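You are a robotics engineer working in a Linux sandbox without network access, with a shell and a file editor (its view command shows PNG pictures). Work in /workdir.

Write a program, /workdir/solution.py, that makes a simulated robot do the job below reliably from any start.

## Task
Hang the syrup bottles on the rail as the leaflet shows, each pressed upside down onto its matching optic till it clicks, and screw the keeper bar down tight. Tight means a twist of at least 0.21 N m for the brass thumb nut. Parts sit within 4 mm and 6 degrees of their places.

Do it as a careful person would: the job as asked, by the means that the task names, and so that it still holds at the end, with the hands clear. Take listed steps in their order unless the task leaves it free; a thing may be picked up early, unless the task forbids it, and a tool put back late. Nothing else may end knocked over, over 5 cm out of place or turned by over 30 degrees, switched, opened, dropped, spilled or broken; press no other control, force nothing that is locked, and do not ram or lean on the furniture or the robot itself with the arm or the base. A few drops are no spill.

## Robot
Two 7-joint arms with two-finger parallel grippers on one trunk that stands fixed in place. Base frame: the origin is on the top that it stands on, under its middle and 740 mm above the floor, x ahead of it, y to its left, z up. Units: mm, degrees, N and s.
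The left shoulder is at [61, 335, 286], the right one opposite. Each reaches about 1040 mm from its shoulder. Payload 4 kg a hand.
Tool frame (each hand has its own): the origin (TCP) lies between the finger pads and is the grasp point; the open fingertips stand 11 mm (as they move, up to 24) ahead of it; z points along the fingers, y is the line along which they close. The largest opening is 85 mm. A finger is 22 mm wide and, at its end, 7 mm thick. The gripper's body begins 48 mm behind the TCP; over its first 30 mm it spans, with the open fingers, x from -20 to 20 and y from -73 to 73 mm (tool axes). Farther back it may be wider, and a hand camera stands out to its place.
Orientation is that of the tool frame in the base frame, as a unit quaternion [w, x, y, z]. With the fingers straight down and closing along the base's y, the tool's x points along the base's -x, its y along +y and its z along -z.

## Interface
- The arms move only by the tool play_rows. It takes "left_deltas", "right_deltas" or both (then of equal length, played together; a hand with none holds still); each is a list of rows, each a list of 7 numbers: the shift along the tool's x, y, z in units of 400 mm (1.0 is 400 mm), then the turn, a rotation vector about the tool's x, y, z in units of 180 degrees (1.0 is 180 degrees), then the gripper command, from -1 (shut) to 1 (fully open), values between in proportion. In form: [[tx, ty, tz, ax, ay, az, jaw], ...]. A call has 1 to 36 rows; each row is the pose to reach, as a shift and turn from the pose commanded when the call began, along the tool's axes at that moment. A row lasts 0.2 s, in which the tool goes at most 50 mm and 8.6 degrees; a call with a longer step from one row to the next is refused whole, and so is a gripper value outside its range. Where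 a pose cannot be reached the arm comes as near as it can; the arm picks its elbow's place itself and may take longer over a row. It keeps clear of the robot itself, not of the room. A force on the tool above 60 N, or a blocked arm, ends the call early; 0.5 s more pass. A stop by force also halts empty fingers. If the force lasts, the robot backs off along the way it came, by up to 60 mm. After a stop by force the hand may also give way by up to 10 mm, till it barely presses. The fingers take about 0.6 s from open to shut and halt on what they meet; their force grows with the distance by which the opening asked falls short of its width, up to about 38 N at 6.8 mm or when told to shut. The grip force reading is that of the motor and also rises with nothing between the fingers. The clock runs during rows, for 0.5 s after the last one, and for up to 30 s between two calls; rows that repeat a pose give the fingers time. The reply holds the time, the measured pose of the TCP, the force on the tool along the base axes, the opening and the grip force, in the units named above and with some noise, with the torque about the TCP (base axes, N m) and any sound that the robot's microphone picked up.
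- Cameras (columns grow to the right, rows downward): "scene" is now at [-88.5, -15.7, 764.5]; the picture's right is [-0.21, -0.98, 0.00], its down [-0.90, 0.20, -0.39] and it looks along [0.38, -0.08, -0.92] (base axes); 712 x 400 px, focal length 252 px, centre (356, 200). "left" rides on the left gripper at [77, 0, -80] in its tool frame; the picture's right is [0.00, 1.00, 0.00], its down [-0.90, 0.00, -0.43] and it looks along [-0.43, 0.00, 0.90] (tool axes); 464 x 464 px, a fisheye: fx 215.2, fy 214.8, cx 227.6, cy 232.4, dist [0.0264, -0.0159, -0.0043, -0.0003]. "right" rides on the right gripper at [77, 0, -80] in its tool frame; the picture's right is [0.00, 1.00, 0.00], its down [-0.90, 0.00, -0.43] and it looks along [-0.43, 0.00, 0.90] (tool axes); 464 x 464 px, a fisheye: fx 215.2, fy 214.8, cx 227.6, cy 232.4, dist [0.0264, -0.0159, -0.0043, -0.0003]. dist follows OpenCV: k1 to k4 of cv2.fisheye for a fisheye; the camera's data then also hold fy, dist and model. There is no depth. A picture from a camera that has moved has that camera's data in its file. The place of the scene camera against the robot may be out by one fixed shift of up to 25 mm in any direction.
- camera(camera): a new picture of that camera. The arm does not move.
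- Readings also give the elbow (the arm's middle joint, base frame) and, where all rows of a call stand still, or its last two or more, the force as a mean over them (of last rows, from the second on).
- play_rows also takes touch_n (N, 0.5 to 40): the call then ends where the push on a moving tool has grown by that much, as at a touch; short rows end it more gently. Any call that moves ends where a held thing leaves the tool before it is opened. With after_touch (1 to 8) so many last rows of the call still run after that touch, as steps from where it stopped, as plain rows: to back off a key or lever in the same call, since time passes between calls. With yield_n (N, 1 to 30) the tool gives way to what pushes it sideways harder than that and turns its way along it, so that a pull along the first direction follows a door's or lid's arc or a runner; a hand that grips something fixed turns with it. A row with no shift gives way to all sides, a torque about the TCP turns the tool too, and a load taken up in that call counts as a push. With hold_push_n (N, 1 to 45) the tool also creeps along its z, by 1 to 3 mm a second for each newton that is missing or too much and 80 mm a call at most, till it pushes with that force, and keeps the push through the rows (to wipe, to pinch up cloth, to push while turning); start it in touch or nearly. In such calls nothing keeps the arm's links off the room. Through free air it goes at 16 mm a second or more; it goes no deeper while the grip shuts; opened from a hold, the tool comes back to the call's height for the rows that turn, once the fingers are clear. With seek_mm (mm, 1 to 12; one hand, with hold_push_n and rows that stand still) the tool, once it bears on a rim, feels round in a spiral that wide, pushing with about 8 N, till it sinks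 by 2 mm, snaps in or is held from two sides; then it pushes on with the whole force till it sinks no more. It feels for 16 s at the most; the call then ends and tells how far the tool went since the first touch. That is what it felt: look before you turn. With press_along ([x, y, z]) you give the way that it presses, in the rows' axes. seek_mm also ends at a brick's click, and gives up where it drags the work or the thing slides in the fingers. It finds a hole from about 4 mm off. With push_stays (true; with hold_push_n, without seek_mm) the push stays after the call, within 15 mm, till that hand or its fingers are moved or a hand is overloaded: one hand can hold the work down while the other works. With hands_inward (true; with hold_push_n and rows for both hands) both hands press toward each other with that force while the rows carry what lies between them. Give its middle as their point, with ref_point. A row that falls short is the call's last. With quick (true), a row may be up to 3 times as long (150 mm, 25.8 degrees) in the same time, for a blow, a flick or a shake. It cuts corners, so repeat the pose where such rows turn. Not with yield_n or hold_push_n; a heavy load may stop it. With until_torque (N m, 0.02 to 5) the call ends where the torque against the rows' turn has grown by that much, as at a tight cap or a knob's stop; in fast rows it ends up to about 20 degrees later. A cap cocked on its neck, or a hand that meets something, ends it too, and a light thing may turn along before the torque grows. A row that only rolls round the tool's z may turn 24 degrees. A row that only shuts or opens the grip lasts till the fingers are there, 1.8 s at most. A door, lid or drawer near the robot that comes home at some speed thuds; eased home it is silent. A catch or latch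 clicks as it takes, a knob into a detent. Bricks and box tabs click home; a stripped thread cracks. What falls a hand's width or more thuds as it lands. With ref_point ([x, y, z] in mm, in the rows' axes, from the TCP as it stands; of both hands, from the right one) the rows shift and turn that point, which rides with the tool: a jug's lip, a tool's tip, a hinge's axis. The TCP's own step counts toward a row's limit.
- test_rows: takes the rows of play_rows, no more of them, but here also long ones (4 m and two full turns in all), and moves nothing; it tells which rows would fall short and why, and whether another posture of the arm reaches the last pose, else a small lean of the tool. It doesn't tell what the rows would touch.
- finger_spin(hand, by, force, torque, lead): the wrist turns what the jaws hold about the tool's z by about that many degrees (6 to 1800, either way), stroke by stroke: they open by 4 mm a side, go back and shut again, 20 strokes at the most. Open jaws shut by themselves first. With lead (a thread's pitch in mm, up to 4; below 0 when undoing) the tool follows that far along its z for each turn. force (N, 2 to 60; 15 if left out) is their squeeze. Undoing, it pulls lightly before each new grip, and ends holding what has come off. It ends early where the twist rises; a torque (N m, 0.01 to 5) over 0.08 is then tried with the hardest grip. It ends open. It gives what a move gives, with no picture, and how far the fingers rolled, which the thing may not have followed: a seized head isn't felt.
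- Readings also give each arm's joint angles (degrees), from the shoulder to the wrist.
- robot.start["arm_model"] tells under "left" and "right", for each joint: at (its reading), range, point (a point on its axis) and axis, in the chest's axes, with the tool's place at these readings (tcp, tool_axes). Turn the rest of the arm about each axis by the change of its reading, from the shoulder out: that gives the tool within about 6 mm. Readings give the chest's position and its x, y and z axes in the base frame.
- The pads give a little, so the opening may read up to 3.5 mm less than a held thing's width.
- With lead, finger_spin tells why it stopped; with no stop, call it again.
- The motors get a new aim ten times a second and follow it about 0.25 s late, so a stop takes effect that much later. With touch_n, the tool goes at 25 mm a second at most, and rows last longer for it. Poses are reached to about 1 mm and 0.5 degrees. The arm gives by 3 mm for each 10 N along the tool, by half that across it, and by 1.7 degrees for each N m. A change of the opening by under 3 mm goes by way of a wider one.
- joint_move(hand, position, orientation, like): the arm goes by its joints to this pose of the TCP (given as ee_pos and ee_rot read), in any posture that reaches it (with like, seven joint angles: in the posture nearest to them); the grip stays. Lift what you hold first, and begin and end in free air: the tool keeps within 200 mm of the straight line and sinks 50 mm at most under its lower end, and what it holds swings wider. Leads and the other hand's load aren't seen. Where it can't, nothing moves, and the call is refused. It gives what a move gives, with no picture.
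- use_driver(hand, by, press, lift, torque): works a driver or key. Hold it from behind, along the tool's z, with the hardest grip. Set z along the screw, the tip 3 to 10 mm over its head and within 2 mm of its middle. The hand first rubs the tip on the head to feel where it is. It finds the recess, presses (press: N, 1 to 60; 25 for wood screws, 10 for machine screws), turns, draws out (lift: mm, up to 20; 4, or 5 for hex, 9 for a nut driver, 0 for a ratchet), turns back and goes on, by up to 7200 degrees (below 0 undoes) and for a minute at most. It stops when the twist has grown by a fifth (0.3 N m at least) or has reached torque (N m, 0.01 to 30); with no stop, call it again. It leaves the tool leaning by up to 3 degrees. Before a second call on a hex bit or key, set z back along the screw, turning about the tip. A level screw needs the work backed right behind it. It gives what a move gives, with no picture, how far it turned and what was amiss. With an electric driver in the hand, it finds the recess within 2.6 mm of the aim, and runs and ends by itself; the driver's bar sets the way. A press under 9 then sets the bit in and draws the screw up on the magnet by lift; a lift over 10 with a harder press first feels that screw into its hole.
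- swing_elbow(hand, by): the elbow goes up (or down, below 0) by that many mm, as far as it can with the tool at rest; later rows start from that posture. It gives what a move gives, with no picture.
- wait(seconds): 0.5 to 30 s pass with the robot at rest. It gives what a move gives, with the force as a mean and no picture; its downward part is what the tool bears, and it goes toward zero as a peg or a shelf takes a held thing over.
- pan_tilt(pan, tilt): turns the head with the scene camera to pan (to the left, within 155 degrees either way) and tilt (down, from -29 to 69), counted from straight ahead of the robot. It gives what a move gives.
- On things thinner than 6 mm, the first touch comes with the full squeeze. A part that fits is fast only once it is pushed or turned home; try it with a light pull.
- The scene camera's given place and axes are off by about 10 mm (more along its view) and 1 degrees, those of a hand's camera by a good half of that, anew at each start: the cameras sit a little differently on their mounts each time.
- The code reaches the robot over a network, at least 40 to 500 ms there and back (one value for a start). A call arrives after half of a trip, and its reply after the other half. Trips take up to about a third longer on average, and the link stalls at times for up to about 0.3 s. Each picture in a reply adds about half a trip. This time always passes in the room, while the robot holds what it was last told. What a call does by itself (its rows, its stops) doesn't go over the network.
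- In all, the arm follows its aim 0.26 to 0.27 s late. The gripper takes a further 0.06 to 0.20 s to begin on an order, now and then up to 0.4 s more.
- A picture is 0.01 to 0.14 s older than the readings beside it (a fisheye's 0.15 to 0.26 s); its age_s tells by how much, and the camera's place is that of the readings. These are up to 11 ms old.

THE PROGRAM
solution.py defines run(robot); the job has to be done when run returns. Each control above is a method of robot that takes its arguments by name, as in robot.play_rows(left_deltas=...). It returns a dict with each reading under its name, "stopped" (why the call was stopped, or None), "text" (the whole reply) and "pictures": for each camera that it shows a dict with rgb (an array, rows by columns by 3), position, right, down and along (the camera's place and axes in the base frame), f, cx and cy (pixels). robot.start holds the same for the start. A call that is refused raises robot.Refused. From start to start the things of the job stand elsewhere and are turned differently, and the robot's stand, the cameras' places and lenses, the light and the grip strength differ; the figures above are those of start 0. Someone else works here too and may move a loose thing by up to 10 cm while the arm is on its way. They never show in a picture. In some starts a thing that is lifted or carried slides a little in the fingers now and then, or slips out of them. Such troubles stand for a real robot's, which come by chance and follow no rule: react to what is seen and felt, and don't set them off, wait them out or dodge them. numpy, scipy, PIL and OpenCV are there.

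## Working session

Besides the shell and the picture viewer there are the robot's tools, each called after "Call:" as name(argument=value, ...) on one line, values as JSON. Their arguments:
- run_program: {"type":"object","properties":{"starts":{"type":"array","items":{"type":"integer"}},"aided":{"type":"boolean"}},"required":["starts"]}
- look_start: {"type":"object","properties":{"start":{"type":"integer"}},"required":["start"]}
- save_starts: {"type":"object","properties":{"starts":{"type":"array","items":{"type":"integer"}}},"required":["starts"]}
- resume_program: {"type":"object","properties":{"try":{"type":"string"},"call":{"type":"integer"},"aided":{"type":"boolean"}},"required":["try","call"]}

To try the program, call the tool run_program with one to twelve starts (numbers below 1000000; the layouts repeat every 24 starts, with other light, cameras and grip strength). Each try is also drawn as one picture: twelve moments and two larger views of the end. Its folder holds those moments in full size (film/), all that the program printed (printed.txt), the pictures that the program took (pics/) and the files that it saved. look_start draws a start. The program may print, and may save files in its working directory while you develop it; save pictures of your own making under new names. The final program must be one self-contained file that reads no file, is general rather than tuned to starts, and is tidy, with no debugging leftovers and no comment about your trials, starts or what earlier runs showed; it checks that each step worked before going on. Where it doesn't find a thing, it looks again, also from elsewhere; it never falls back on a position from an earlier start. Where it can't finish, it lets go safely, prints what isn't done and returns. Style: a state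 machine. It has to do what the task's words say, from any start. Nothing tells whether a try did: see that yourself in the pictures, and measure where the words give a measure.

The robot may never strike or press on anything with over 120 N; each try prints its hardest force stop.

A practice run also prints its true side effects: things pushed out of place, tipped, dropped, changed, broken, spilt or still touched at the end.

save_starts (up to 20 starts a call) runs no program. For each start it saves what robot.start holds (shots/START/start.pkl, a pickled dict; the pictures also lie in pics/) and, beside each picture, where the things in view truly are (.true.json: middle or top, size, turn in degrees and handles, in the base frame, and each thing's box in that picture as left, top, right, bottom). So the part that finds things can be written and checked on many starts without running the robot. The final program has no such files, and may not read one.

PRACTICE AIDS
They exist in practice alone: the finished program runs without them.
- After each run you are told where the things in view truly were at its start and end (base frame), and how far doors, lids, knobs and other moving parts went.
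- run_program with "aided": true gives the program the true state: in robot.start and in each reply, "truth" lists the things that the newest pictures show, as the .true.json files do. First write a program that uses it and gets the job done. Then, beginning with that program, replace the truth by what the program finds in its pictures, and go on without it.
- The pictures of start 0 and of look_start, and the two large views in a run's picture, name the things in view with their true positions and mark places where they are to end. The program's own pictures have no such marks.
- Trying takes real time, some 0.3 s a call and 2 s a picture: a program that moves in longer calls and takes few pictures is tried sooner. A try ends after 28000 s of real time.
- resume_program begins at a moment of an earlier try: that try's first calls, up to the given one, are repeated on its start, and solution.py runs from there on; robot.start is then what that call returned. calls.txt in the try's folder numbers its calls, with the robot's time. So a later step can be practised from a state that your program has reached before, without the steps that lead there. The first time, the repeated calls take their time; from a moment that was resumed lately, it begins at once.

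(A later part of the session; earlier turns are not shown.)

```bash
cd /workdir && cat src/i_find.py
```

```text
SURE, LIKELY, PRESENT, FAINT = 0.6, 0.53, 0.45, 0.33
BY_MERIT = operator.itemgetter(1)
CELL = 4.0
GROUND = np.stack(np.meshgrid(np.arange(-200, 600, CELL), np.arange(-900, 600, CELL), [0.0], indexing="ij"), -1)[:, :, 0]


def rough_calibration(view):
    """Learn a camera's place from the finger pads in its picture, and the table's hue in it."""
    edges = pads(view.hand)
    at, _ = search(edges, [view], [], [np.eye(4)], lattice((16, 2), (16, 2), (24, 2.5)), blur=2.0)
    at, _ = search(edges, [view], [], [at], lattice((3, 0.75), (3, 0.75), (4.5, 1.5)))
    view.camera.mount = pose(-at[:3, 3] @ MOUNT[:3, :3])
    fit({edges: [0.01] * 6}, [view], [], cameras=[view.camera])
    points = view.tool[:3, 3] * [0, 1, 0] + 280 * EX + lattice((100, 10), (200, 10))
    red, blue = view.hues
    view.camera.table_hue = float(np.median(sample(blue - red, view.project(points[view.in_sight(points, [view.screen])]))))


def chart(views, tone, z, known=(), floor=0.0):
    """How far the views agree that each place of the ground grid has this tone at this height, but for known things."""
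    points = (GROUND + z * EZ).reshape(-1, 3)
    total, weight = np.zeros(len(points)), np.full(len(points), 0.05)
    for view in views:
        pixels = view.project(points)
        w = np.minimum(view.scale(points), 0.6) * sample(view.clear(known, floor), pixels)
        total, weight = total + w * view.tone(tone, pixels), weight + w
    return np.float32(total / weight).reshape(GROUND.shape[:2])


def spread(image, x, y=None):
    return cv2.GaussianBlur(image, (0, 0), (y or x) / CELL, sigmaY=x / CELL)


def peaks(image, count, apart):
    top = (image == ndimage.maximum_filter(image, int(2 * apart / CELL) + 1)) & (image > 0.1 * image.max())
    return GROUND[top][np.argsort(-image[top])[:count]]


def best_of(thing, views, others, trials, freedom=ON_TABLE, blur=1.5):
    """Search each trial (seeds, moves), fit the most promising ones, and return the best thing with its merit."""
    found = sorted((search(thing, views, others, *trial, blur) for trial in trials), key=BY_MERIT, reverse=True)
    best = (None, -1.0)
    for at, rough in found[:3]:
        if rough > found[0][1] - 0.05:
            candidate = thing.moved(at)
            candidate.views = list(views)
            fit({candidate: freedom}, views, others)
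            best = max(best, (candidate, merit(candidate, views, others)), key=BY_MERIT)
    return best


def find_stand(views, others):
    """The stand, by its three labels in a row."""
    labels = [spread(chart(views, colour, PLATE_TOP), 9, 14) for colour in COLOURS]
    cells = int(PITCH / CELL)
    rows = np.max([np.roll(a, cells, 1) * b * np.roll(c, -cells, 1) for a, b, c in itertools.permutations(labels)], axis=0)
    trials = [([upright(*label, yaw) @ upright(-47, 0) for yaw in range(-10, 11, 2)], lattice((9, 3), (15, 3)))
              for label in peaks(rows, 2, 60)]
    return best_of(Thing("stand", SHAPES["stand"], np.eye(4)), views, others, trials, blur=2.0)


def read_labels(stand, views):
    """Where each colour belongs along the rail."""
    def strength(colour, y):
        points = apply(stand.at, (47, y, PLATE_TOP) + lattice((6, 2), (28, 2)))
        return sum(view.tone(colour, view.project(points)) @ view.in_sight(points, [view.screen], stand) for view in views)

    strengths = {(colour, y): strength(colour, y) for colour in COLOURS for y in (-PITCH, 0, PITCH)}
    return dict(max((list(zip(COLOURS, ys)) for ys in itertools.permutations((-PITCH, 0, PITCH))),
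                    key=lambda order: sum(strengths[place] for place in order)))


def find_leaflet(views, others):
    """The leaflet's board, by the red and the green bottle in its view from above."""
    red, green = (spread(chart(views, colour, 36), 16) for colour in ("red", "green"))
    pairs = np.roll(red, 11, 1) * np.roll(green, -11, 1) * (clearance(others, GROUND + 30 * EZ) > 30)
    lean = pose((17, -101, 6.8), turn(EY, -30))
    trials = [([upright(*panel, yaw) @ lean for yaw in range(-24, 41, 4)], lattice((24, 6), (24, 6)))
              for panel in peaks(pairs, 3, 50)]
    return best_of(Thing("leaflet", SHAPES["leaflet"], np.eye(4)), views, others, trials, blur=2.0)


def clearance(things, points):
    flat = points.reshape(-1, 3)
    return np.min([t.shape.distance(apply(inverse(t.at), flat)) for t in things], axis=0).reshape(points.shape[:-1])


def load_gaps(part, poses, things):
    """How far each of the balls that hold a part keeps from these things, with the part at these poses."""
    balls = LOAD_BALLS[part.kind]
    return clearance(things, apply(poses, balls[:, :3])) - balls[:, 3]


def inset(stand, points):
    """How far points lie inside the edges of the table on which the stand is."""
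    x, y, _ = np.moveaxis(apply(inverse(stand.at), points), -1, 0)
    return np.min([x - TABLE_BACK, TABLE_FRONT - x, TABLE_SIDE - np.abs(y)], axis=0)


def floor_at(points, others):
    """The height of what lies under points: the table, or the stand's plate."""
    x, y, _ = np.moveaxis(apply(inverse(next(t for t in others if t.kind == "stand").at), points), -1, 0)
    return PLATE_TOP * ((np.abs(x) < PLATE_X) & (np.abs(y) < PLATE_Y))


def plausible(guess, others):
    """A guess at a loose part as it is, or without merit if it would stick in another thing."""
    part = guess[0]
    return guess if (load_gaps(part, part.at, others) > -0.7 * LOAD_BALLS[part.kind][:, 3]).all() else (None, 0.0)


def sightings(image, radius, z, others, count):
    """The places of a chart at which a spot of this radius shows, and where other things leave room at this height."""
    image = spread(image, 0.6 * radius) - spread(image, 1.8 * radius)
    lit = image > 0
    image[lit] *= clearance(others, GROUND[lit] + z * EZ) > 9
    return peaks(image, count, max(12, 1.5 * radius))


# For each kind: the tone that gives it away, that tone's height and radius, and the step in which its turn is tried.
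STANDING_SIGNS = {"bottle": ("own", 100, 20, 360), "optic": ("own", 77, 19, 20), "bracket": ("grey", 38, 16, 15),
                  "sleeve": ("bore", 45, 5, 360), "nut": ("bore", 18, 5, 360)}
# The same for a fallen part, and the heights along its own axis at which that tone gathers.
FALLEN_SIGNS = {"bottle": ("own", 30, 22, (12, 55, 98)), "optic": ("own", 26, 19, (42, 70)),
                "bracket": ("grey", 30, 16, (21,)), "sleeve": ("grey", 18, 11, (22,)), "nut": ("yellow", 18, 13, (10,))}


def find_standing(part, views, others, allowed):
    """A part that stands on the table, anywhere on the allowed cells of the ground grid."""
    tone, z, radius, step = STANDING_SIGNS[part.kind]
    image, best = chart(views, part.tone(tone), z) * allowed, (None, 0.0)
    for place in sightings(image, radius, z * (tone != "bore"), others, 8 if tone == "bore" else 4):
        near = nearest_views(place + z * EZ, views, others)
        turns = [upright(*place, yaw) for yaw in range(0, 360, 3 * step)]
        at, _ = search(part, near, others, turns, lattice((15, 3), (15, 3)), 2.0)
        turns = [at @ upright(0, 0, 0, yaw) for yaw in range(0, 360, step)]
        guess = best_of(part, near, others, [(turns, lattice((4, 2), (4, 2)))])
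        best = max(best, plausible(guess, others), key=BY_MERIT)
        if best[1] > SURE:
            break
    return best


def lay(part, views, others, place, heights, reach):
    """The best of all ways in which a part can lie near a place, with one of these heights of its axis over it."""
    place, trials = np.r_[place[:2], floor_at(place, others)], []
    for lie, height in itertools.product([np.eye(4), *LIES[part.kind]], heights):
        marked = shifted(lie, -apply(lie, height * EZ) * [1, 1, 0])
        seeds = [upright(*place, yaw) @ marked for yaw in range(0, 360, 15)]
        at, _ = search(part, views[:2], others, seeds, lattice((reach, 3), (reach, 3)), 2.0)
        trials.append((swung(part.moved(at), steps(8, 4)), lattice((3, 1.5), (3, 1.5))))
    best = best_of(part, views, others, trials, FALLEN)
    leaning = best_of(part, views, others, [([best[0].at], STILL)], LEANING) if len(views) > 1 else best
    return plausible(leaning if leaning[1] > best[1] + 0.04 else best, others)


def find_fallen(part, views, others, allowed):
    """A part that lies anyhow on the table or on the stand's plate."""
    tone, z, radius, heights = FALLEN_SIGNS[part.kind]
    charts = [chart(views, part.tone(tone), z, others, 0 if tone == "grey" else PLATE_TOP + 0.9)]
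    if tone == "grey":
        charts.append(chart(views, "busy", z, others, PLATE_TOP + 0.9) * (floor_at(GROUND, others) > 0))
    best = (None, 0.0)
    for place in np.vstack([sightings(image * allowed, radius, z, others, 3) for image in charts]):
        near = nearest_views(place + z * EZ, views, others, 3)
        best = max(best, lay(part, near, others, place, heights, 12), key=BY_MERIT)
        if best[1] > SURE:
            break
    return best


def swung(part, yaws):
    """A part's poses when it is turned about the upright through its middle."""
    return [part.pivot @ upright(0, 0, 0, yaw) @ inverse(part.pivot) @ part.at for yaw in yaws]


def find_on_seat(part, views, others, seat_pose):
    """A part that has dropped onto its seat, or part of the way."""
    near = nearest_views(apply(seat_pose, part.shape.middle), views, others, 3)
    half = OVERLAP[part.kind] / 2
    return best_of(part, near, others, [([shifted(seat_pose, half * EZ)], stretch(EZ, half, half / 12))], IN_PLACE)


def find_on_rail(part, views, others, seat_pose):
    """A part that has been pushed along the rail."""
    near = nearest_views(apply(seat_pose, part.shape.middle), views, others, 3)
    rail = upright(*seat_pose[:2, 3], RAIL_TOP, yaw_of(seat_pose))
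    moves = lattice((0, 1), (50, 2), (5, 2.5)) @ rail[:3, :3].T
    trials = [([rail @ pose(5 * EZ, turn(EX, tilt)) @ inverse(rail) @ seat_pose], moves) for tilt in steps(16, 8)]
    return best_of(part, near, others, trials, ALONG_RAIL)


# How the hues of a bottle's glass differ from those of its label.
TINTS = {"green": (-0.23, -0.25), "yellow": (0.14, -0.55), "red": (0.42, -0.03)}


def turn_to_label(bottle, views, others):
    """The bottle's pose, turned about its axis so that its label lies as seen, and how clearly that shows."""
    angles, heights, tint = np.arange(0, 360, 2), np.arange(30, 73, 6), np.array(TINTS[bottle.colour])
    normals = turn(EZ, angles) @ EX
    points = apply(bottle.at, (24.4 * normals[:, None] + heights[:, None] * EZ).reshape(-1, 3))
    outward = np.repeat(normals @ bottle.at[:3, :3].T, len(heights), 0)
    evidence = np.zeros(len(angles))
    for view in views:
        toward = unit(view.eye[:3, 3] - points)
        facing = np.sum(toward * outward, 1)
        weight = ramp(facing / norm(np.cross(toward, bottle.at[:3, 2])), 0.3, 0.7) * facing * view.scale(points) ** 2
        weight *= view.in_sight(points, view.blockers(bottle, others))
        paper = view.camera.table_hue * np.array([-0.45, 0.5]) - [0.02, 0]
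        depth = (sample(np.dstack(view.hues), view.project(points)) - paper) @ tint / (tint @ tint)
        evidence += (weight * np.clip(1 - 2.2 * depth, -1, 1)).reshape(len(angles), -1).mean(1)
    fits = (np.abs(wrap(angles[:, None] - angles)) <= LABEL_ARC) @ evidence
    best = angles[fits.argmax()]
    return bottle.at @ upright(0, 0, 0, best), fits.max() - fits[np.abs(wrap(angles - best)) >= 10].max()


def lay_bar(bar, views, others, level, moves):
    """The bar near a level pose: flat on its rest or on the table, tipped off its rest, or else lying anyhow."""
    lies = [level @ pose(z * EZ, turn(EY, roll)) @ pose(-bar.shape.middle)
            for z, roll in ((16, 0), (4, 0), (11.5, 32), (11.5, -32))]
    best = max((best_of(bar, views, others, [([lie], moves)], BAR_ON_TABLE) for lie in lies), key=BY_MERIT)
    anyhow = best_of(bar, views, others, [([best[0].at], STILL)], BAR_ANYHOW)
    return anyhow if anyhow[1] > best[1] + 0.04 else best


def find_bar(bar, views, others, allowed):
    """The bar, by its long patch of blue."""
    blobs, count = ndimage.label((chart(views, "blue", 16) * allowed) > 0.3)
    if not count:
        return None, 0.0
    points = GROUND[blobs == np.bincount(blobs.ravel())[1:].argmax() + 1]
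    along = np.linalg.svd(points - points.mean(0), full_matrices=False)[2][0]
    reach = points @ along
    middle = points.mean(0) + along * ((reach.max() + reach.min()) / 2 - reach.mean())
    level = upright(*middle[:2], 0, wrap(np.degrees(np.arctan2(along[1], along[0])) - 90, 180))
    return lay_bar(bar, nearest_views(middle, views, others, 6), others, level, lattice((6, 2), (12, 3)))


def squared(part):
    """A part's pose without the slight lean that a fit leaves, if it stands or lies flat."""
    if part.kind == "bar":
        return part.at if is_tipped(part) else levelled(part)
    return upright(*part.at[:2, 3], 0, yaw_of(part.at)) if part.at[2, 2] > 0.997 and abs(part.at[2, 3]) < 3 else part.at


def find(part, views, others, allowed, anyhow=False, seats=()):
    """The best guess at a part, with its merit: standing on the table, or else lying anyhow or on one of these seats."""
    part = part.moved(np.eye(4))
    finders = [find_bar] if part.kind == "bar" else [find_standing] + [find_fallen] * anyhow
    guesses = [finder(part, views, others, allowed) for finder in finders]
    guesses += [find_on_seat(part, views, others, seat_pose) for seat_pose in seats]
    if part.kind in ON_RAIL[:2] and max(guesses, key=BY_MERIT)[1] < SURE:
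        guesses += [find_on_rail(part, views, others, seat_pose) for seat_pose in seats]
    found, merit_found = max(guesses, key=BY_MERIT)
    if found:
        found.at = squared(found)
    if found and part.kind == "bottle":
        found.at, _ = turn_to_label(found, views, others)
    return found, merit_found


def find_rest(bar, views, others):
    """The bar's rest, near the bar."""
    rest = Thing("rest", SHAPES["rest"], np.eye(4))
    near = nearest_views(bar.middle, views, others)
    trials = [([upright(*bar.middle[:2]) @ upright(x, 0)], lattice((3, 3), (120, 4))) for x in steps(72, 9)]
    return best_of(rest, near, others, trials)


def calibrate(views, things, others):
    """Fit both cameras' mounts together with the finger pads and these things on the table."""
    cameras = list({view.camera: None for view in views})
    free = {thing: ON_TABLE for thing in things} | {pads(camera.hand): AT_HAND for camera in cameras}
    fit(free, views, others, (4, 4, 3, 3, 2, 2, 1.5, 1.5), cameras)


def follow_part(part, view, others):
    """A loose part near its last pose, from a close picture together with the earlier ones that still hold."""
    standing, angular = part.at[2, 2] > 0.9999 and abs(part.at[2, 3]) < 0.5, part.kind in ("bracket", "optic")
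    freedom, moves = ON_TABLE if standing else FALLEN, lattice((6, 1.5), (6, 1.5))
    seeds = swung(part, (0, -5, 5) if angular or not standing else (0,))
    if part.kind == "bottle" and part.at[2, 2] ** 2 > 0.5:
        freedom, seeds = (*freedom[:5], 0.02), seeds[:1]
    if part.kind == "bar":
        found, merit_found = lay_bar(part, [view], others, shifted(part.pivot, -part.middle * EZ), moves)
    else:
        found, merit_found = best_of(part, [view], others, [(seeds, moves)], freedom)
    if part.views and norm(found.middle - part.middle) < 6 and part.kind != "bar":
        found.at, found.views = between(part.at, found.at, 0.5), [*part.views[:3], view]
        fit({found: freedom}, found.views, others)
    if is_fallen(part) or part.kind == "nut":
        views = [view, *part.views[:2]]
        other, merit_other = lay(part, views, others, found.middle, part.shape.middle[2:], 6)
        if merit_other > merit(found, views, others) + 0.05:
            found, merit_found = other, merit(other, [view], others)
    found.at = squared(found)
    return found, merit_found


def follow_held(part, view, others):
    """A part in the fingers: where it was, unless the picture clearly shows that it has slid or swung."""
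    across, upward = np.cross(EY, part.middle - MOUNT[:3, 3]), view.tool[2, :3] * [1, 0, 1]
    swings = [pose(rotation=turn(EY, angle)) @ part.at for angle in steps(12, 4)]
    options = []
    for seeds, moves, freedom, doubt in (([part.at], STILL, IN_FINGERS, 0),
                                         ([part.at], stretch(across, 3, 0.75), IN_FINGERS, 0.04),
                                         ([part.at], stretch(upward, 18, 0.75), IN_FINGERS, 0.06),
                                         (swings, lattice((12, 1), (0, 1), (12, 1)), SLID, 0.14)):
        found, merit_found = best_of(part, [view], others, [(seeds, moves)], freedom)
        options.append((found, merit_found - doubt))
    return max(options, key=BY_MERIT)


def find_held(part, view, others, gape):
    """A part that may have slid and swung far in the fingers, but still lies between the pads."""
    pad = (0, gape / 2, fingertip(gape) - 19) + lattice((11, 5.5), (0, 1), (18, 6))
    along = part.at[:3, 1 if part.kind == "bar" else 2]
    seeds = [pose(rotation=turn(EY, angle)) @ shifted(part.at, slide * [1, 0, 1])
             for angle in steps(90, 10) for slide in stretch(along, min(1.3 * part.shape.radius, 105), 15)]
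    trials = [([seed], lattice((10, 2), (0, 1), (10, 2))) for seed in seeds
              if abs(part.shape.distance(apply(inverse(seed), pad)).min()) < 3.5]
    return best_of(part, [view], others, trials, SLID) if trials else (part, 0.0)


def seated_merit(part, view, others):
    """How well a picture bears out that a part sits in its place."""
    return best_of(part, [view], others, [([part.at], lattice((3, 1.5), (3, 1.5)))], IN_PLACE)[1]
```

```bash
cd /workdir && ./lg 028_start80 20 230 170 | grep -v "^ label" | head -130
```

```text
 #21 pic left
 #25 pic left
 #29 pic left
 find green bottle 0.61 [156.6 5.1 76.] z [0. 0. 10.]
 find yellow bottle 0.72 [414. -0.6 76.] z [0. 0. 10.]
 find red bottle 0.68 [262.2 180. 76.] z [0. 0. 10.]
 find green optic 0.65 [324.3 -483.2 51.5] z [0. 0. 10.]
 find yellow optic 0.66 [213.9 -572.1 51.5] z [0. 0. 10.]
 find red optic 0.76 [413.3 -474.5 51.5] z [0. 0. 10.]
 find bar 0.66 [424.6 -239. 15.7] z [0. -0. 10.]
 find bracket 0.68 [281.2 -314.9 21.] z [0. 0. 10.]
 find bracket 0.67 [348.8 -642.3 21.] z [0. 0. 10.]
 find bracket 0.67 [307.4 -217.3 21.] z [0. 0. 10.]
 find nut 0.65 [306.9 -130. 9.] z [0. 0. 10.]
 find nut 0.62 [324. -66.1 9.] z [0. 0. 10.]
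 find sleeve 0.65 [325.1 -388.8 22.5] z [0. 0. 10.]
 find sleeve 0.63 [284.6 76.8 22.5] z [0. 0. 10.]
approach #29 t=58 bracket right right bracket z [-7.7 -0. -6.4]
 #39 pic right ([307.0, -217.0, 21.0], 100.0, 0, [0.0, 42.0])
 follow_part bracket 0.80 change [0.1 -0. 0. 0. -0. -0.2]
 #41 {touch_n: 5} pos [333.3 -213.3 35.6] F [0.2 0.7 -0.4] w 52.0 
PRINT Trouble: the fingers did not close on the bracket.
 #44 {touch_n: 8} pos [377.3 -205.6 75.6] F [0.2 0.2 1.6] w 51.6 
 #49 pic right ([269.0, -186.0, 21.0], 104.0, 0, [0.0, 42.0])
 find bracket 0.69 [269.6 -185.6 21.] z [0. 0. 10.]
 #53 pic right ([269.0, -186.0, 21.0], 104.0, 0, [0.0, 42.0])
 find bracket 0.69 [268.9 -186.5 21.] z [0. 0. 10.]
approach #53 t=136 bracket right right bracket z [-7.7 -0. -6.4]
 #58 pic right ([269.0, -186.0, 21.0], 104.0, 0, [0.0, 42.0])
 follow_part bracket 0.77 change [0.2 0.2 0. 0. 0. 0.1]
 #60 {touch_n: 5} pos [294.5 -181.2 36.7] F [0. 1. 0.] w 51.2 
carry #62 t=161
 #63 {touch_n: 8} pos [293.9 -181. 111.2] F [-0.3 -0.5 -0.3] w 34.1 
 #64 joint_move {} pos [187.1 -325.6 139.1] F [0.2 -0.1 0.2] w 0.0 | stopped : the held thing left the tool |
PRINT Trouble: the right arm was stopped: stopped : the held thing left the tool.
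PRINT The bracket has left the fingers.
 #66 {touch_n: 8} pos [233.3 -324.5 177.3] F [0.4 -0.3 0.1] w 51.9 
 #72 pic right ([280.0, -315.0, 21.0], -160.0, 0, [0.0, 42.0])
 find bracket 0.61 [325.8 -252.6 21.] z [0. 0. 10.]
 #75 pic right ([329.0, -252.0, 17.0], -126.0, 90, [0.0, 34.0])
 find bracket 0.61 [331.8 -254.1 16.6] z [-7.4 -6.8 -0.1]
approach #75 t=195 bracket right None z [-1.8 0.2 -9.8]
 #81 pic right ([329.0, -252.0, 17.0], -126.0, 90, [0.0, 34.0])
 follow_part bracket 0.44 change [0.3 -0.2 -1.2 0.4 1. -0.6]
 find bracket 0.54 [328.1 -249.3 21.] z [0. 0. 10.]
PRINT The bracket is not where it was.
 find bracket 0.64 [330.2 -251.2 20.] z [0.1 -0. -10.]
 #86 pic right ([329.0, -252.0, 17.0], -126.0, 90, [0.0, 34.0])
 find_on_rail bracket 0.29 [157.6 -115.3 74.7] z [-0. 2.4 9.7]
 find_on_rail bracket 0.34 [157.6 -277.7 74.1] z [-0.1 -0.4 10.]
 find_on_rail bracket 0.33 [158.1 -332.2 73.3] z [0.1 -3. 9.6]
 find bracket 0.59 [329.3 -252. 17.9] z [7.4 6.7 -0.]
approach #86 t=233 bracket right None z [7.1 -0. -7.]
 #91 pic right ([329.0, -252.0, 17.0], -126.0, 90, [0.0, 34.0])
 follow_part bracket 0.63 change [-0.1 -0.1 -0.2 -0.7 -0.1 0.6]
 #93 {touch_n: 5} pos [334.7 -245.3 26.1] F [-0.1 -0.7 -0.4] w 56.5 
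carry #95 t=261
 #96 joint_move {} pos [311.1 -155.6 112.7] F [-0.5 -0.5 0.] w 0.1 | stopped : the held thing left the tool |
PRINT Trouble: the right arm was stopped: stopped : the held thing left the tool.
PRINT The bracket has left the fingers.
 #98 {touch_n: 8} pos [333.5 -120.9 155.6] F [-0.1 0.7 0.8] w 56.7 
 #103 pic right ([357.0, -268.0, 18.0], -168.0, 90, [0.0, 37.0])
 find bracket 0.61 [357. -269.9 17.8] z [-2. 9.8 0.]
 #106 pic right ([357.0, -268.0, 18.0], -168.0, 90, [0.0, 37.0])
 find bracket 0.69 [357.1 -268.5 18.6] z [-2. 9.8 0.1]
 #109 pic right ([357.0, -268.0, 18.0], -168.0, 90, [0.0, 37.0])
 find bracket 0.68 [357.1 -268.4 18.8] z [-2. 9.8 0.1]
approach #109 t=296 bracket right None z [-3.5 -6.1 -7.1]
 #115 pic right ([357.0, -268.0, 18.0], -168.0, 90, [0.0, 37.0])
 follow_part bracket 0.67 change [-0. 0. 0.1 0.3 0.3 -0.1]
 #117 {touch_n: 5} pos [353.9 -262.1 25.8] F [0.1 0.3 -0.5] w 53.1 
carry #119 t=318
 #120 {touch_n: 8} pos [354.1 -261.5 82.2] F [-0.9 -0.7 -1.1] w 33.8 
 #127 pic right ([239.0, -721.0, 66.0], -30.0, 177, [44.0, 88.0])
 find_held bracket 0.51 [1.8 -0. 4.3] z [-5.6 -0. -8.3]
PRINT Trouble: the bracket has slid in the fingers.
retry #127 t=337
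 #129 pic right ([239.0, -721.0, 66.0], -30.0, 177, [44.0, 88.0])
carry #129 t=339
 #135 pic right ([282.0, -760.0, 62.0], 90.0, 167, [37.0, 87.0])
 #137 {touch_n: 3} pos [275. -760.8 33.] F [-0.9 0.5 0.9] w 33.8 | 9 : TOUCH |
 #141 pic right ([281.0, -759.0, 21.0], 91.0, 180, [0.0, 42.0])
 find bracket 0.77 [281.5 -759.2 21.] z [0. 0. 10.]
 #145 pic right ([281.0, -759.0, 21.0], 91.0, 180, [0.0, 42.0])
 find bracket 0.69 [281.2 -759.1 21.] z [0. 0. 10.]
approach #145 t=371 bracket right right bracket z [-7.7 -0. -6.4]
 #153 pic right ([281.0, -759.0, 21.0], 91.0, 180, [0.0, 42.0])
 follow_part bracket 0.72 change [-0.1 -0.3 0. 0. 0. -1.2]
 #155 {touch_n: 5} pos [305.5 -757.9 36.5] F [-0.4 0.1 -0.4] w 51.3 
carry #157 t=403
 #162 pic right ([157.0, -328.0, 124.0], 91.0, 180, [103.0, 145.0])
 sight: move [0. 0.3 -57.] seat off [0. 0. 0.] in hand [-0.2 0. -0.4 -0. 0. 0.] home [182.7 -327.7 83.]
 #165 pic right ([158.0, -328.0, 110.0], 91.0, 180, [89.0, 131.0])
 sight: move [-0. 0.1 -43.3] seat off [0. 0. 0.] in hand [-0.4 0. -0.2 -0. -0. 0.] home [183.2 -328.2 83.]
 #169 {touch_n: 4} pos [182.2 -328.4 116.6] F [0.1 -0.4 1.1] w 34.0 | 3 : TOUCH |
 #170 {push: 15, seek_mm: 4} pos [191. -324. 115.6] F [-0.5 -0.5 8.6] w 34.0  went [8.8, 4.3, -1.0]
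 proud 32.6 off [7.8 4.2] tool [-19.9 -4.2 -27.]
 #171 {push: 15} pos [192.5 -323.9 113.7] F [2.1 0.7 14.5] w 34.0 
 proud 30.7 off [9.3 4.3] tool [-17.5 -4.3 -26.9]
 #172 {push: 15} pos [192.4 -323.9 113.6] F [1.7 -0.3 13.7] w 34.0 
 proud 30.6 off [9.2 4.3] tool [-17.5 -4.3 -26.8]
 #173 {push: 15} pos [193. -324.2 111.6] F [3.3 -0.1 15.4] w 34.0 
 proud 28.6 off [9.8 4.] tool [-15.6 -4. -26.]
back_out #173 t=452
 #174 {touch_n: 20} pos [191.9 -324. 133.8] F [0.5 -0.9 -0.7] w 34.0 
PRINT Trouble: the bracket did not go home.
retry #174 t=454
 #176 pic right ([166.0, -327.0, 120.0], 94.0, 171, [97.0, 144.0])
carry #176 t=456
 #177 {touch_n: 8} pos [192. -323.8 194.5] F [0.1 0. -0.8] w 34.0 
 #180 pic right ([157.0, -328.0, 126.0], 89.0, 172, [103.0, 150.0])
 sight: move [0.7 0.2 -57.3] seat off [0. 0. 0.] in hand [-0.7 0. 0.2 -0. -0.1 0.] home [183.3 -328. 82.8]
 #183 pic right ([159.0, -327.0, 113.0], 89.0, 172, [90.0, 137.0])
 sight: move [-0.4 -0.3 -43.9] seat off [0. 0. -0.] in hand [-0.8 0. 0.4 -0. -0.2 0.] home [183.8 -328. 83.1]
 #188 {touch_n: 4} pos [183.6 -327.9 114.5] F [-1.1 1.2 0.3] w 34.0 | 4 : TOUCH |
 #189 {push: 15, seek_mm: 4} pos [185.9 -329.6 113.8] F [-2.3 -4. 6.3] w 34.0  went [1.8, -1.6, -0.3]
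 proud 30.7 off [2.1 -1.6] tool [-22.1 1.7 -21.5]
 #190 {push: 15} pos [186.5 -329.4 113.3] F [1. -3.9 14.2] w 34.0 
 proud 30.2 off [2.7 -1.4] tool [-21.3 1.5 -21.6]
 #191 {push: 15} pos [186.7 -329.4 113.2] F [1.1 -5. 15.4] w 34.0 
 proud 30.1 off [2.9 -1.4] tool [-21.1 1.5 -21.7]
 #192 {push: 15} pos [187.3 -329.4 113.] F [3.2 -5. 15.8] w 34.0 
 proud 29.9 off [3.5 -1.4] tool [-20.6 1.5 -22.]
back_out #192 t=506
 #193 {touch_n: 20} pos [186.7 -327.8 134.6] F [0.2 0.6 -1.6] w 34.0 
PRINT Trouble: the bracket did not go home.
retry #193 t=508
 #195 pic right ([161.0, -326.0, 121.0], 86.0, 171, [97.0, 145.0])
PRINT Trouble: the bracket has slid in the fingers.
retry #195 t=510
```

```bash
cd /workdir && ./lg 028_start80 195 420 150 | grep -v "^ label" | grep -E "PRINT|approach|find |pic" | head -70; ls runs/028_start80/pics | sed -n 1,400p | grep -E "^(14|15)" | head; cat dev/ld.py; cat dev/h1.py
```

```text
 #195 pic right ([161.0, -326.0, 121.0], 86.0, 171, [97.0, 145.0])
PRINT Trouble: the bracket has slid in the fingers.
 #197 pic right ([161.0, -326.0, 121.0], 86.0, 171, [97.0, 145.0])
PRINT Trouble: the right hand has no room for the bracket.
 #200 pic right ([160.0, -326.0, 182.0], 86.0, 171, [158.0, 205.0])
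 #206 pic right ([379.0, -561.0, 67.0], -30.0, 180, [45.0, 88.0])
 #212 pic right ([348.0, -641.0, 21.0], 30.0, 0, [0.0, 42.0])
 find bracket 0.54 [157.8 -335.6 74.3] z [0. -2.9 9.6]
 #219 pic left ([280.0, -315.0, 21.0], -160.0, 0, [0.0, 42.0])
 find bracket 0.54 [473.6 -471.9 21.] z [0. 0. 10.]
 #227 pic right ([380.0, -561.0, 21.0], -31.0, 180, [0.0, 42.0])
 find bracket 0.48 [220.6 -109.3 26.] z [-2.3 9.7 0.2]
 #232 pic right ([280.0, -315.0, 21.0], -160.0, 0, [0.0, 42.0])
 find bracket 0.61 [379.6 -561. 21.] z [0. 0. 10.]
approach #232 t=602 bracket right right bracket z [-7.7 -0. -6.4]
 #240 pic right ([348.0, -641.0, 21.0], 30.0, 0, [0.0, 42.0])
 #250 pic right ([155.0, -327.0, 124.0], 88.0, 179, [103.0, 145.0])
 #253 pic right ([157.0, -328.0, 111.0], 88.0, 179, [90.0, 133.0])
PRINT Trouble: the bracket did not go home.
 #268 pic right ([166.0, -331.0, 130.0], 93.0, 144, [102.0, 158.0])
PRINT Trouble: the bracket has slid in the fingers.
 #270 pic right ([166.0, -331.0, 130.0], 93.0, 144, [102.0, 158.0])
PRINT Trouble: the right hand has no room for the bracket.
 #273 pic right ([166.0, -329.0, 180.0], 93.0, 144, [152.0, 208.0])
PRINT Trouble: the right hand has no room for the bracket.
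 #275 pic right ([166.0, -329.0, 180.0], 93.0, 144, [152.0, 208.0])
 #280 pic right ([275.0, 8.0, 73.0], 29.0, 145, [45.0, 101.0])
 #286 pic right ([263.0, 29.0, 21.0], 30.0, 180, [0.0, 42.0])
 find bracket 0.74 [263.3 28.6 21.] z [0. 0. 10.]
 #291 pic right ([263.0, 29.0, 21.0], 30.0, 180, [0.0, 42.0])
 find bracket 0.68 [263.4 28.5 21.] z [0. 0. 10.]
approach #291 t=738 bracket right right bracket z [-7.7 -0. -6.4]
 #297 pic right ([263.0, 29.0, 21.0], 30.0, 180, [0.0, 42.0])
 #306 pic right ([156.0, -328.0, 125.0], 91.0, 180, [104.0, 146.0])
 #309 pic right ([157.0, -329.0, 111.0], 91.0, 180, [89.0, 132.0])
PRINT Trouble: the bracket did not go home.
 #324 pic right ([165.0, -327.0, 127.0], 93.0, 157, [100.0, 153.0])
PRINT Trouble: the bracket has slid in the fingers.
 #326 pic right ([165.0, -327.0, 127.0], 93.0, 157, [100.0, 153.0])
 #333 pic right ([393.0, -582.0, 105.0], -150.0, 134, [77.0, 133.0])
 #339 pic right ([403.0, -600.0, 18.0], -150.0, 90, [0.0, 37.0])
 find bracket 0.65 [403.7 -600.4 18.4] z [-5. 8.7 0.1]
 #345 pic right ([348.0, -641.0, 21.0], 30.0, 0, [0.0, 42.0])
 find bracket 0.66 [403.5 -600.3 19.1] z [4.9 -8.7 -0.]
approach #345 t=876 bracket right None z [-0. -0. -10.]
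 #349 pic right ([403.0, -600.0, 18.0], -150.0, 90, [0.0, 37.0])
 #360 pic right ([281.0, -760.0, 63.0], -31.0, 90, [45.0, 82.0])
 #366 pic right ([279.0, -760.0, 18.0], -31.0, 90, [0.0, 37.0])
 find bracket 0.69 [279.8 -760.7 18.4] z [-5.1 -8.6 -0.]
 #371 pic right ([279.0, -760.0, 18.0], -31.0, 90, [0.0, 37.0])
 find bracket 0.66 [279.3 -760.8 19.1] z [-5.1 -8.6 0.2]
approach #371 t=942 bracket right None z [-7. -4.1 -5.9]
 #375 pic right ([279.0, -760.0, 18.0], -31.0, 90, [0.0, 37.0])
 #385 pic right ([279.0, -760.0, 66.0], -60.0, 1, [45.0, 87.0])
 #391 pic right ([280.0, -761.0, 21.0], -60.0, 0, [0.0, 42.0])
 find bracket 0.80 [280.1 -761. 21.] z [0. 0. 10.]
 #395 pic right ([280.0, -761.0, 21.0], -60.0, 0, [0.0, 42.0])
 find bracket 0.78 [280.1 -760.8 21.] z [0. 0. 10.]
approach #395 t=991 bracket right None z [0. 0. -10.]
 #400 pic right ([348.0, -641.0, 21.0], 30.0, 0, [0.0, 42.0])
 #408 pic right ([340.0, -620.0, 67.0], 91.0, 0, [46.0, 88.0])
 #414 pic right ([340.0, -619.0, 21.0], 90.0, 0, [0.0, 42.0])
approach #414 t=1033 bracket right right bracket z [-7.7 -0. -6.4]
 #420 pic right ([340.0, -619.0, 21.0], 90.0, 0, [0.0, 42.0])
1401_left.json
1401_left.png
1406_left.json
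1406_left.png
1412_left.json
1412_left.png
145_right.json
145_right.png
159_right.json
159_right.png
from dev.dv import *
import re,os
def pics(run):
    P=sorted(glob.glob(f'runs/{run}/pics/*t.png'),key=lambda p:int(os.path.basename(p).split('_')[0])); P=[p for p in P if not os.path.basename(p).startswith('000')]
    N=sorted(int(re.findall(r'pic_(\d+)',f)[0]) for f in glob.glob(f'runs/{run}/pic_*.pkl'))
    return dict(zip(N[::-1],P[::-1])) if int(run[:3])<21 else dict(zip(N,P[len(P)-len(N):] if len(P)>len(N)+1 else P))
def load(run,n):
    d=pickle.load(open(f'runs/{run}/pic_{n}.pkl','rb')); c=Camera(d['hand']); c.mount,c.table_hue=d['mount'],d['hue']; c.offset=d.get('offset',np.zeros(3))
    v=View(V.load(pics(run)[n]),c,gripper(d['hand'],d['gape']))
    T=[Thing(k,SHAPES[k],at,col,h) for k,at,col,h in d['things']]
    return v,robot_body()+T,(T[d['part']] if d['part'] is not None else None),d
def crop(v,t,w=70,h=None):
    c=v.project(apply(v.place_of(t),t.shape.middle)).astype(int); h=h or w
    x,y=np.clip(c[0]-w,0,464-2*w),np.clip(c[1]-h,0,464-2*h); return (x,y,x+2*w,y+2*h)
def pair(v,T,cr,s=3,gam=.55):
    return [draw(v,[],s,cr,gam,False),draw(v,T,s,cr,gam)]
def load2(run,n):
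    v,T,p,d=load(run,n); f=f'dev/scenes/cal_{run}.pkl'
    if os.path.exists(f):
        C,sa=pickle.load(open(f,'rb')); v.camera.mount=C[v.hand][0]
    return v,T,p,d
def truth_of(p,d,v):
    m=apply(v.place_of(p),p.shape.middle); T=[t for t in d['truth'] or [] if p.kind in t['name']]
    return min(T,key=lambda t:norm(np.array(t['centre'])-m)) if T else None
# held overlays: run:n ... -> raw, as carried, follow_held, find_held
from dev.ld import *
import sys
ims=[]
for a in sys.argv[1:]:
    run,n=a.split(':'); v,T,p,d=load(run,int(n)); O=without(T,p); tr=truth_of(p,d,v)
    f,m=follow_held(p,v,O); g,m2=find_held(p,v,O,d['gape'])
    print(a,p,'as carried %.2f'%merit(p,[v],O),'follow %.2f'%m,'find %.2f'%m2,'gape',d['gape'],untwist(g.at@inverse(p.at)))
    cr=crop(v,p,80); ims+=pair(v,[p],cr,2,.6)+[draw(v,[f],2,cr,.6),draw(v,[g],2,cr,.6)]
V.save('v/a.png',V.grid(ims,4))
```

```bash
cd /workdir && cat src/d_parts.py src/h_fit.py
```

```text
# Every part's frame has x toward the stand's front, y along the rail and z up, as the part stands on the table.
PITCH = 88.0
RAIL_X, RAIL_TOP = -29.0, 80.4
PLATE_X, PLATE_Y, PLATE_TOP = 58.3, 184.7, 8.3
POST_X, POST_Y, POST_TOP, STUD_TOP = 20.7, 155.0, 209.0, 275.0
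SLOT_X, SLOT_TOP, POCKET_X, BRACKET_TOP = -7.3, 34.3, 8.2, 42.0
TONGUE_X, TONGUE_END, HOOK_UNDERSIDE, COLLAR_TOP, CORK_TOP = -34.4, 43.8, 67.6, 80.4, 103.0
BOTTLE_HEIGHT, SLEEVE_HEIGHT, BAR_THICKNESS, NUT_HEIGHT = 150.0, 45.0, 8.0, 18.0
OPTIC_X, SAG, SAG_CENTRE = 21.0, 3.0, (13.0, 0.0, 72.0)
THREAD_PITCH, THREAD_LENGTH = 1.25, 7.5
LABEL_ARC = 80.5
ON_RAIL = ("bracket", "optic", "bottle")
TABLE_BACK, TABLE_FRONT, TABLE_SIDE = -390.0, 295.0, 650.0
# Where a part meets the part that bears it, in its own frame.
MATES = {"optic": (TONGUE_X, 0, HOOK_UNDERSIDE), "bottle": (0, 0, BOTTLE_HEIGHT - 20)}


def rectangle(shape, x, y, z):
    """A flat rectangle's edges; one of x, y and z is a number, the other two are ranges."""
    spans = [np.atleast_1d(v) for v in (x, y, z)]
    a, b, c, d = (tuple(p) for p in itertools.product(*spans))
    shape.loop(a, b, d, c)


def make_stand():
    s = Shape(4.0)
    s.box((-PLATE_X, PLATE_X), (-PLATE_Y, PLATE_Y), (0, PLATE_TOP), edges="")
    rectangle(s, (-PLATE_X, PLATE_X), (-PLATE_Y, PLATE_Y), PLATE_TOP)
    s.box((RAIL_X - 4.4, RAIL_X + 4.4), (-140, 140), (40.7, RAIL_TOP))
    for side in (1, -1):
        at = (POST_X, POST_Y * side)
        s.box((RAIL_X - 8, RAIL_X + 8), (124 * side, 140 * side), (PLATE_TOP, 40.7), edges="")
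        s.lathe([(10, 8), (10, POST_TOP)], at)
        s.spacing = 2.0
        s.lathe([(4, POST_TOP), (4, STUD_TOP)], at)
        s.ring(10, POST_TOP, at)
        s.ring(4, STUD_TOP, at)
        s.spacing = 4.0
    s.spacing = 2.0
    for y in (-PITCH, 0, PITCH):
        rectangle(s, (39, 55.2), (y - 30.6, y + 30.6), PLATE_TOP)
        s.box((39, 55.2), (y - 30.6, y + 30.6), (0, PLATE_TOP + 0.2), edges="")
        rectangle(s, RAIL_X + 4.4, (y - 17, y + 17), (45.3, 75.2))
        s.paint("vivid", [42, 52], [y - 27, y + 27], [PLATE_TOP])
        s.paint("vivid", [RAIL_X + 4.4], [y - 10, y + 10], [52, 68])
        s.paint("plain", [28, 47], [y - 44, y + 44], [PLATE_TOP])
        for side in (-20.7, 20.7):
            s.lathe([(4, RAIL_TOP), (1.7, 88.5)], (RAIL_X, y + side))
    return s


def make_bracket():
    s, width = Shape(2.0), (-16.8, 16.8)
    back, front, slot = -18.7, 17.6, (SLOT_X - 5.45, SLOT_X + 5.45)
    for x, low in (((back, slot[0]), 0), ((slot[1], front), 0), ((back, front), SLOT_TOP)):
        s.box(x, width, (low, BRACKET_TOP), edges="")
    side = [(back, 0), (back, BRACKET_TOP), (front, BRACKET_TOP), (front, 0),
            (slot[1], 0), (slot[1], SLOT_TOP), (slot[0], SLOT_TOP), (slot[0], 0)]
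    for y in width:
        s.loop(*[(x, y, z) for x, z in side])
    for x, z in side:
        s.line((x, width[0], z), (x, width[1], z))
    rectangle(s, (POCKET_X - 4.5, POCKET_X + 4.5), (-10.5, 10.5), BRACKET_TOP)
    s.paint("dark", [POCKET_X - 1, POCKET_X + 1], [-6, 0, 6], [BRACKET_TOP])
    s.paint("grey", [-13, -5], [-11, 0, 11], [BRACKET_TOP])
    s.paint("grey", [back, front], [-9, 9], [12, 30])
    s.paint("grey", [7], width, [12, 30])
    s.paint("grey", [7], [-11, 0, 11], [0])
    return s


def make_optic():
    s, width = Shape(2.0), (-9.9, 9.9)
    s.lathe([(22, 0), (22, 12)], outline=False)
    s.lathe([(9.2, 22.8), (20.7, 33.5), (20.7, 47)])
    s.lathe([(19.5, 47), (19.5, 66.3)], outline=False)
    s.lathe([(20.7, 66.3), (20.7, COLLAR_TOP)])
    s.lathe([(8.5, COLLAR_TOP), (8.5, 99), (7.3, CORK_TOP)])
    for radius, z in ((20.7, 47), (20.7, 66.3), (20.7, COLLAR_TOP), (8.5, COLLAR_TOP), (7.3, CORK_TOP)):
        s.ring(radius, z)
    back, inner, top = TONGUE_X - 3.9, TONGUE_X + 3.9, 76.7
    s.box((back, -15), width, (HOOK_UNDERSIDE, top), edges="")
    s.box((back, inner), width, (TONGUE_END, top), edges="")
    side = [(-18, top), (back, top), (back, TONGUE_END), (inner, TONGUE_END), (inner, HOOK_UNDERSIDE),
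            (-18, HOOK_UNDERSIDE)]
    for y in width:
        for (x0, z0), (x1, z1) in zip(side, side[1:]):
            s.line((x0, y, z0), (x1, y, z1))
    for x, z in side[1:4]:
        s.line((x, width[0], z), (x, width[1], z))
    s.paint_round("own", 16, [COLLAR_TOP], range(0, 360, 45))
    s.paint_round("own", 20.7, [40, 73], range(0, 360, 45))
    s.paint("own", [-35, -30, -25], [-6, 6], [top])
    s.paint("own", [back], [-5, 5], [52, 68])
    s.paint("own", [TONGUE_X], width, [52, 68])
    return s


def make_bottle():
    s = Shape(3.0)
    s.lathe([(24.4, 2), (24.4, 96), (21.8, 107), (14.5, 121)])
    s.ring(24, 1.5)
    s.spacing = 2.0
    s.lathe([(13.1, 121), (13.1, BOTTLE_HEIGHT)])
    for radius, z in ((13.1, 122.5), (13.1, BOTTLE_HEIGHT), (10, BOTTLE_HEIGHT)):
        s.ring(radius, z)
    for z in (21.3, 80.5):
        s.ring(24.4, z, arc=(-LABEL_ARC, LABEL_ARC))
    for a in np.radians([-LABEL_ARC, LABEL_ARC]):
        s.line(*[(24.4 * np.cos(a), 24.4 * np.sin(a), z) for z in (21.3, 80.5)])
    s.paint_round("own", 24.4, [10, 88])
    s.paint_round("own", 19.2, [112])
    s.paint_round("dark", 13.1, [130, 142], range(0, 360, 45))
    return s


def make_tube(steps, bores, tone):
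    """A tube; steps lists (radius, foot, top) upward, and bores holds the hole's radius at both ends."""
    s = Shape(1.5)
    for radius, foot, top in steps:
        s.lathe([(radius, foot), (radius, top)])
        s.ring(radius, foot)
        s.ring(radius, top)
    s.paint_round(tone, radius, np.linspace(foot, top, 5)[1::2], range(0, 360, 60))
    for radius, bore, z in zip((steps[0][0], steps[-1][0]), bores, (0, steps[-1][2])):
        s.ring(bore, z)
        s.paint_round(tone, (radius + bore) / 2, [z], range(0, 360, 45))
        s.paint("bore", [-0.7, 0.7], [-0.7, 0.7], [z])
    return s


def make_bar():
    s = Shape(8.0)
    s.box((-15, 15), (-172, 172), (0, BAR_THICKNESS), edges="y")
    s.spacing = 1.5
    for side in (-1, 1):
        rectangle(s, (-15, 15), 172 * side, (0, BAR_THICKNESS))
        for z in (0, BAR_THICKNESS):
            s.ring(5, z, (0, POST_Y * side))
    s.paint("blue", [-9, 9], [-167, *range(-135, 136, 30), 167], [BAR_THICKNESS])
    return s


def make_rest():
    s = Shape(3.0)
    for y in (-110, 110):
        s.box((-30, 30), (y - 6, y + 6), (0, 12))
        s.paint("white", [-24, -12, 0, 12, 24], [y], [12])
        s.paint("dull", [-39, -35, 35, 39], [y], [12])
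    s.box((-8, 8), (-104, 104), (0, 3), edges="")
    return s


def make_leaflet():
    """The board's own plane: x out of its face, y along its foot, z up its slope."""
    s = Shape(6.0)
    s.box((-30, 0), (-210, 210), (0, 300), edges="")
    rectangle(s, 0, (-210, 210), (0, 300))
    rectangle(s, 0, (8.6, 193.2), (15, 74))
    rectangle(s, 0, (30, 170), (26.2, 41.5))
    s.paint("grey", [0], [-190, -30, 120, 190], [8, 120, 170])
    s.paint("vivid", [0], [56, 101, 146], [20, 48])
    return s


def make_solid(*boxes, lathes=()):
    s = Shape()
    for box in boxes:
        s.box(*box, edges="")
    for profile, at in lathes:
        s.lathe(profile, at, outline=False)
    return s


SHAPES = {"stand": make_stand(), "bracket": make_bracket(), "optic": make_optic(), "bottle": make_bottle(),
          "sleeve": make_tube([(10.7, 0, SLEEVE_HEIGHT)], (4.8, 4.8), "steel"),
          "nut": make_tube([(11, 0, 4), (15.6, 4, NUT_HEIGHT)], (5, 3.7), "brass"),
          "bar": make_bar(), "rest": make_rest(), "leaflet": make_leaflet()}

# The ways in which a part can lie on the table, other than upright.
LYING, OVERTURNED = turn(EY, 90), turn(EY, 180)
LIES = {kind: [SHAPES[kind].resting(rotation) for rotation in rotations] for kind, rotations in {
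    "bracket": [*LYING @ turn(EZ, [0, 90, 180, 270]), OVERTURNED],
    "optic": LYING @ turn(EZ, [0, 55, -55, 107, -107]),
    "bottle": [LYING], "sleeve": [LYING], "nut": [LYING, OVERTURNED], "bar": []}.items()}

# Balls (x, y, z, radius) that hold a carried part.
LOAD_BALLS = {kind: np.array(balls, float) for kind, balls in {
    "bracket": [(x, y, z, 13) for x in (-8, 8) for y in (-7, 7) for z in (10, 32)],
    "optic": [(0, 0, 16, 24), (0, 0, 42, 23), (0, 0, 68, 24), (0, 0, 94, 11), (-31, 0, 68, 13), (-34, 0, 52, 12)],
    "bottle": [(0, 0, z, 27) for z in (18, 45, 72, 98)] + [(0, 0, 137, 16)],
    "sleeve": [(0, 0, z, 13) for z in (9, 23, 36)],
    "nut": [(0, 0, 9, 17)],
    "bar": [(0, y, 4, 17) for y in range(-160, 161, 20)]}.items()}
STILL = np.zeros((1, 3))
# How far a pose may be off, along and about the axes of the thing's pivot.
ON_TABLE = (10, 10, 0.05, 0.02, 0.02, 10)
FALLEN = (10, 10, 1, 1.5, 1.5, 10)
LEANING = (10, 10, 4, 15, 15, 10)
BAR_ON_TABLE = (5, 5, 0.5, 0.3, 2, 3)
BAR_ANYHOW = (5, 5, 3, 2, 8, 3)
IN_PLACE = (2, 2, 0.7, 0.3, 0.3, 0.5)
ALONG_RAIL = (1, 10, 3, 8, 1, 1)
IN_FINGERS = (0.4, 0.02, 0.4, 0.01, 0.3, 0.01)
SLID = (1.5, 0.02, 1.5, 0.01, 1.5, 0.01)
AT_HAND = (0.15, 0.15, 0.15, 0.05, 0.05, 0.05)
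CAMERA_FREEDOM = (5, 5, 8, 0.7, 0.7, 0.7, 0.5, 0.5, 0.3)
AS_SEEN = (0.4, 0.4, 0.4, 0.01, 0.3, 0.01)


def lattice(*spans):
    """Shifts on a grid; each span is (half width, step)."""
    axes = [np.arange(-int(half / step), int(half / step) + 1) * step for half, step in spans]
    return np.stack(np.meshgrid(*axes, *[[0.0]] * (3 - len(spans))), -1).reshape(-1, 3)


def stretch(way, half, step):
    """Shifts along one line."""
    return lattice((half, step))[:, :1] * unit(way)


def without(things, *left_out):
    return [thing for thing in things if all(thing is not other for other in left_out)]


def search(thing, views, others, seeds, moves, blur=1.2):
    """The best pose among the seeds and their moves, and how well the views bear it out, from 0 to 1."""
    slack = norm(moves).max() + max(norm(apply(seed, thing.shape.middle) - apply(seeds[0], thing.shape.middle)) for seed in seeds)
    blockers = [view.blockers(thing.moved(seeds[0]), without(others, thing), slack) for view in views]
    merits = []
    for seed in seeds:
        sums, counts = map(sum, zip(*[view.support(thing.moved(seed), near, moves, blur) for view, near in zip(views, blockers)]))
        edges, patches = sums / (counts + [[4], [1]])
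        merits.append(0.6 * edges + 0.4 * patches if thing.shape.patches else edges)
    i, j = np.unravel_index(np.argmax(merits), (len(seeds), len(moves)))
    return shifted(seeds[i], moves[j]), float(merits[i][j])


def merit(thing, views, others):
    return search(thing, views, others, [thing.at], STILL, 0.7)[1]


def sharpness(point, view, others):
    """The pixels to the millimetre with which a view shows this point, less for what hides it."""
    points = point + lattice((12, 12), (12, 12))
    blockers = view.blockers(Thing("point", SHAPES["nut"], pose(point)), others)
    return (view.in_sight(points, blockers).mean() + 0.01) * view.scale(point)


def nearest_views(point, views, others, count=4):
    """The views that show this point best."""
    return sorted(views, key=lambda view: -sharpness(point, view, others))[:count]


def edge_terms(view, thing, others, reach):
    """Edge misses in pixels, their weights, and how a twist of the thing or a change of the camera changes them."""
    points, pixels, normals = view.edges(thing, view.blockers(thing, others))
    if not len(points):
        return np.zeros(0), np.zeros(0), np.zeros((0, 6)), np.zeros((0, 9))
    miss, weight = view.match(pixels, normals, reach)
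    p = apply(inverse(view.eye), points)
    slope = np.column_stack([np.sum((view.lens(p + 0.01 * e) - pixels) * normals, 1) / 0.01 for e in np.eye(3)])
    pivot, in_base = view.tool if thing.hand else thing.pivot, slope @ view.eye[:3, :3].T
    own = in_base @ pivot[:3, :3]
    return (miss, weight / (1 + (miss / (0.25 * reach)) ** 2),
            np.hstack([own, np.radians(np.cross(apply(inverse(pivot), points), own))]),
            -np.hstack([slope, np.radians(np.cross(p, slope)), in_base * (not thing.hand)]))


def fit(free, views, others, reaches=(3, 3, 2, 2, 1.5, 1.5), cameras=()):
    """Draw the things onto the pictures' edges, each within its freedom, and correct the named cameras with them."""
    things, split = list(free), 6 * len(free)
    spread = np.concatenate([*free.values(), *[CAMERA_FREEDOM] * len(cameras)])
    gone = np.concatenate([np.zeros(split), *[np.r_[untwist(camera.mount), camera.offset] for camera in cameras]])
    for reach in reaches:
        h, g = np.diag(spread ** -2.0), -gone / spread ** 2
        for (i, thing), view in itertools.product(enumerate(things), views):
            if thing.hand in (None, view.hand):
                miss, weight, by_thing, by_camera = edge_terms(view, thing, [*without(others, *things), *things], reach)
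                j = np.hstack([np.kron(np.arange(len(things)) == i, by_thing),
                               *[by_camera * (camera is view.camera) for camera in cameras]])
                h, g = h + j.T @ (j * weight[:, None]), g + j.T @ (weight * miss)
        change = np.linalg.solve(h, g)
        gone += change
        for thing, step in zip(things, change[:split].reshape(-1, 6)):
            thing.at = thing.pivot @ twist(step) @ inverse(thing.pivot) @ thing.at
        for camera, step in zip(cameras, change[split:].reshape(-1, 9)):
            camera.mount, camera.offset = camera.mount @ twist(step[:6]), camera.offset + step[6:]
```

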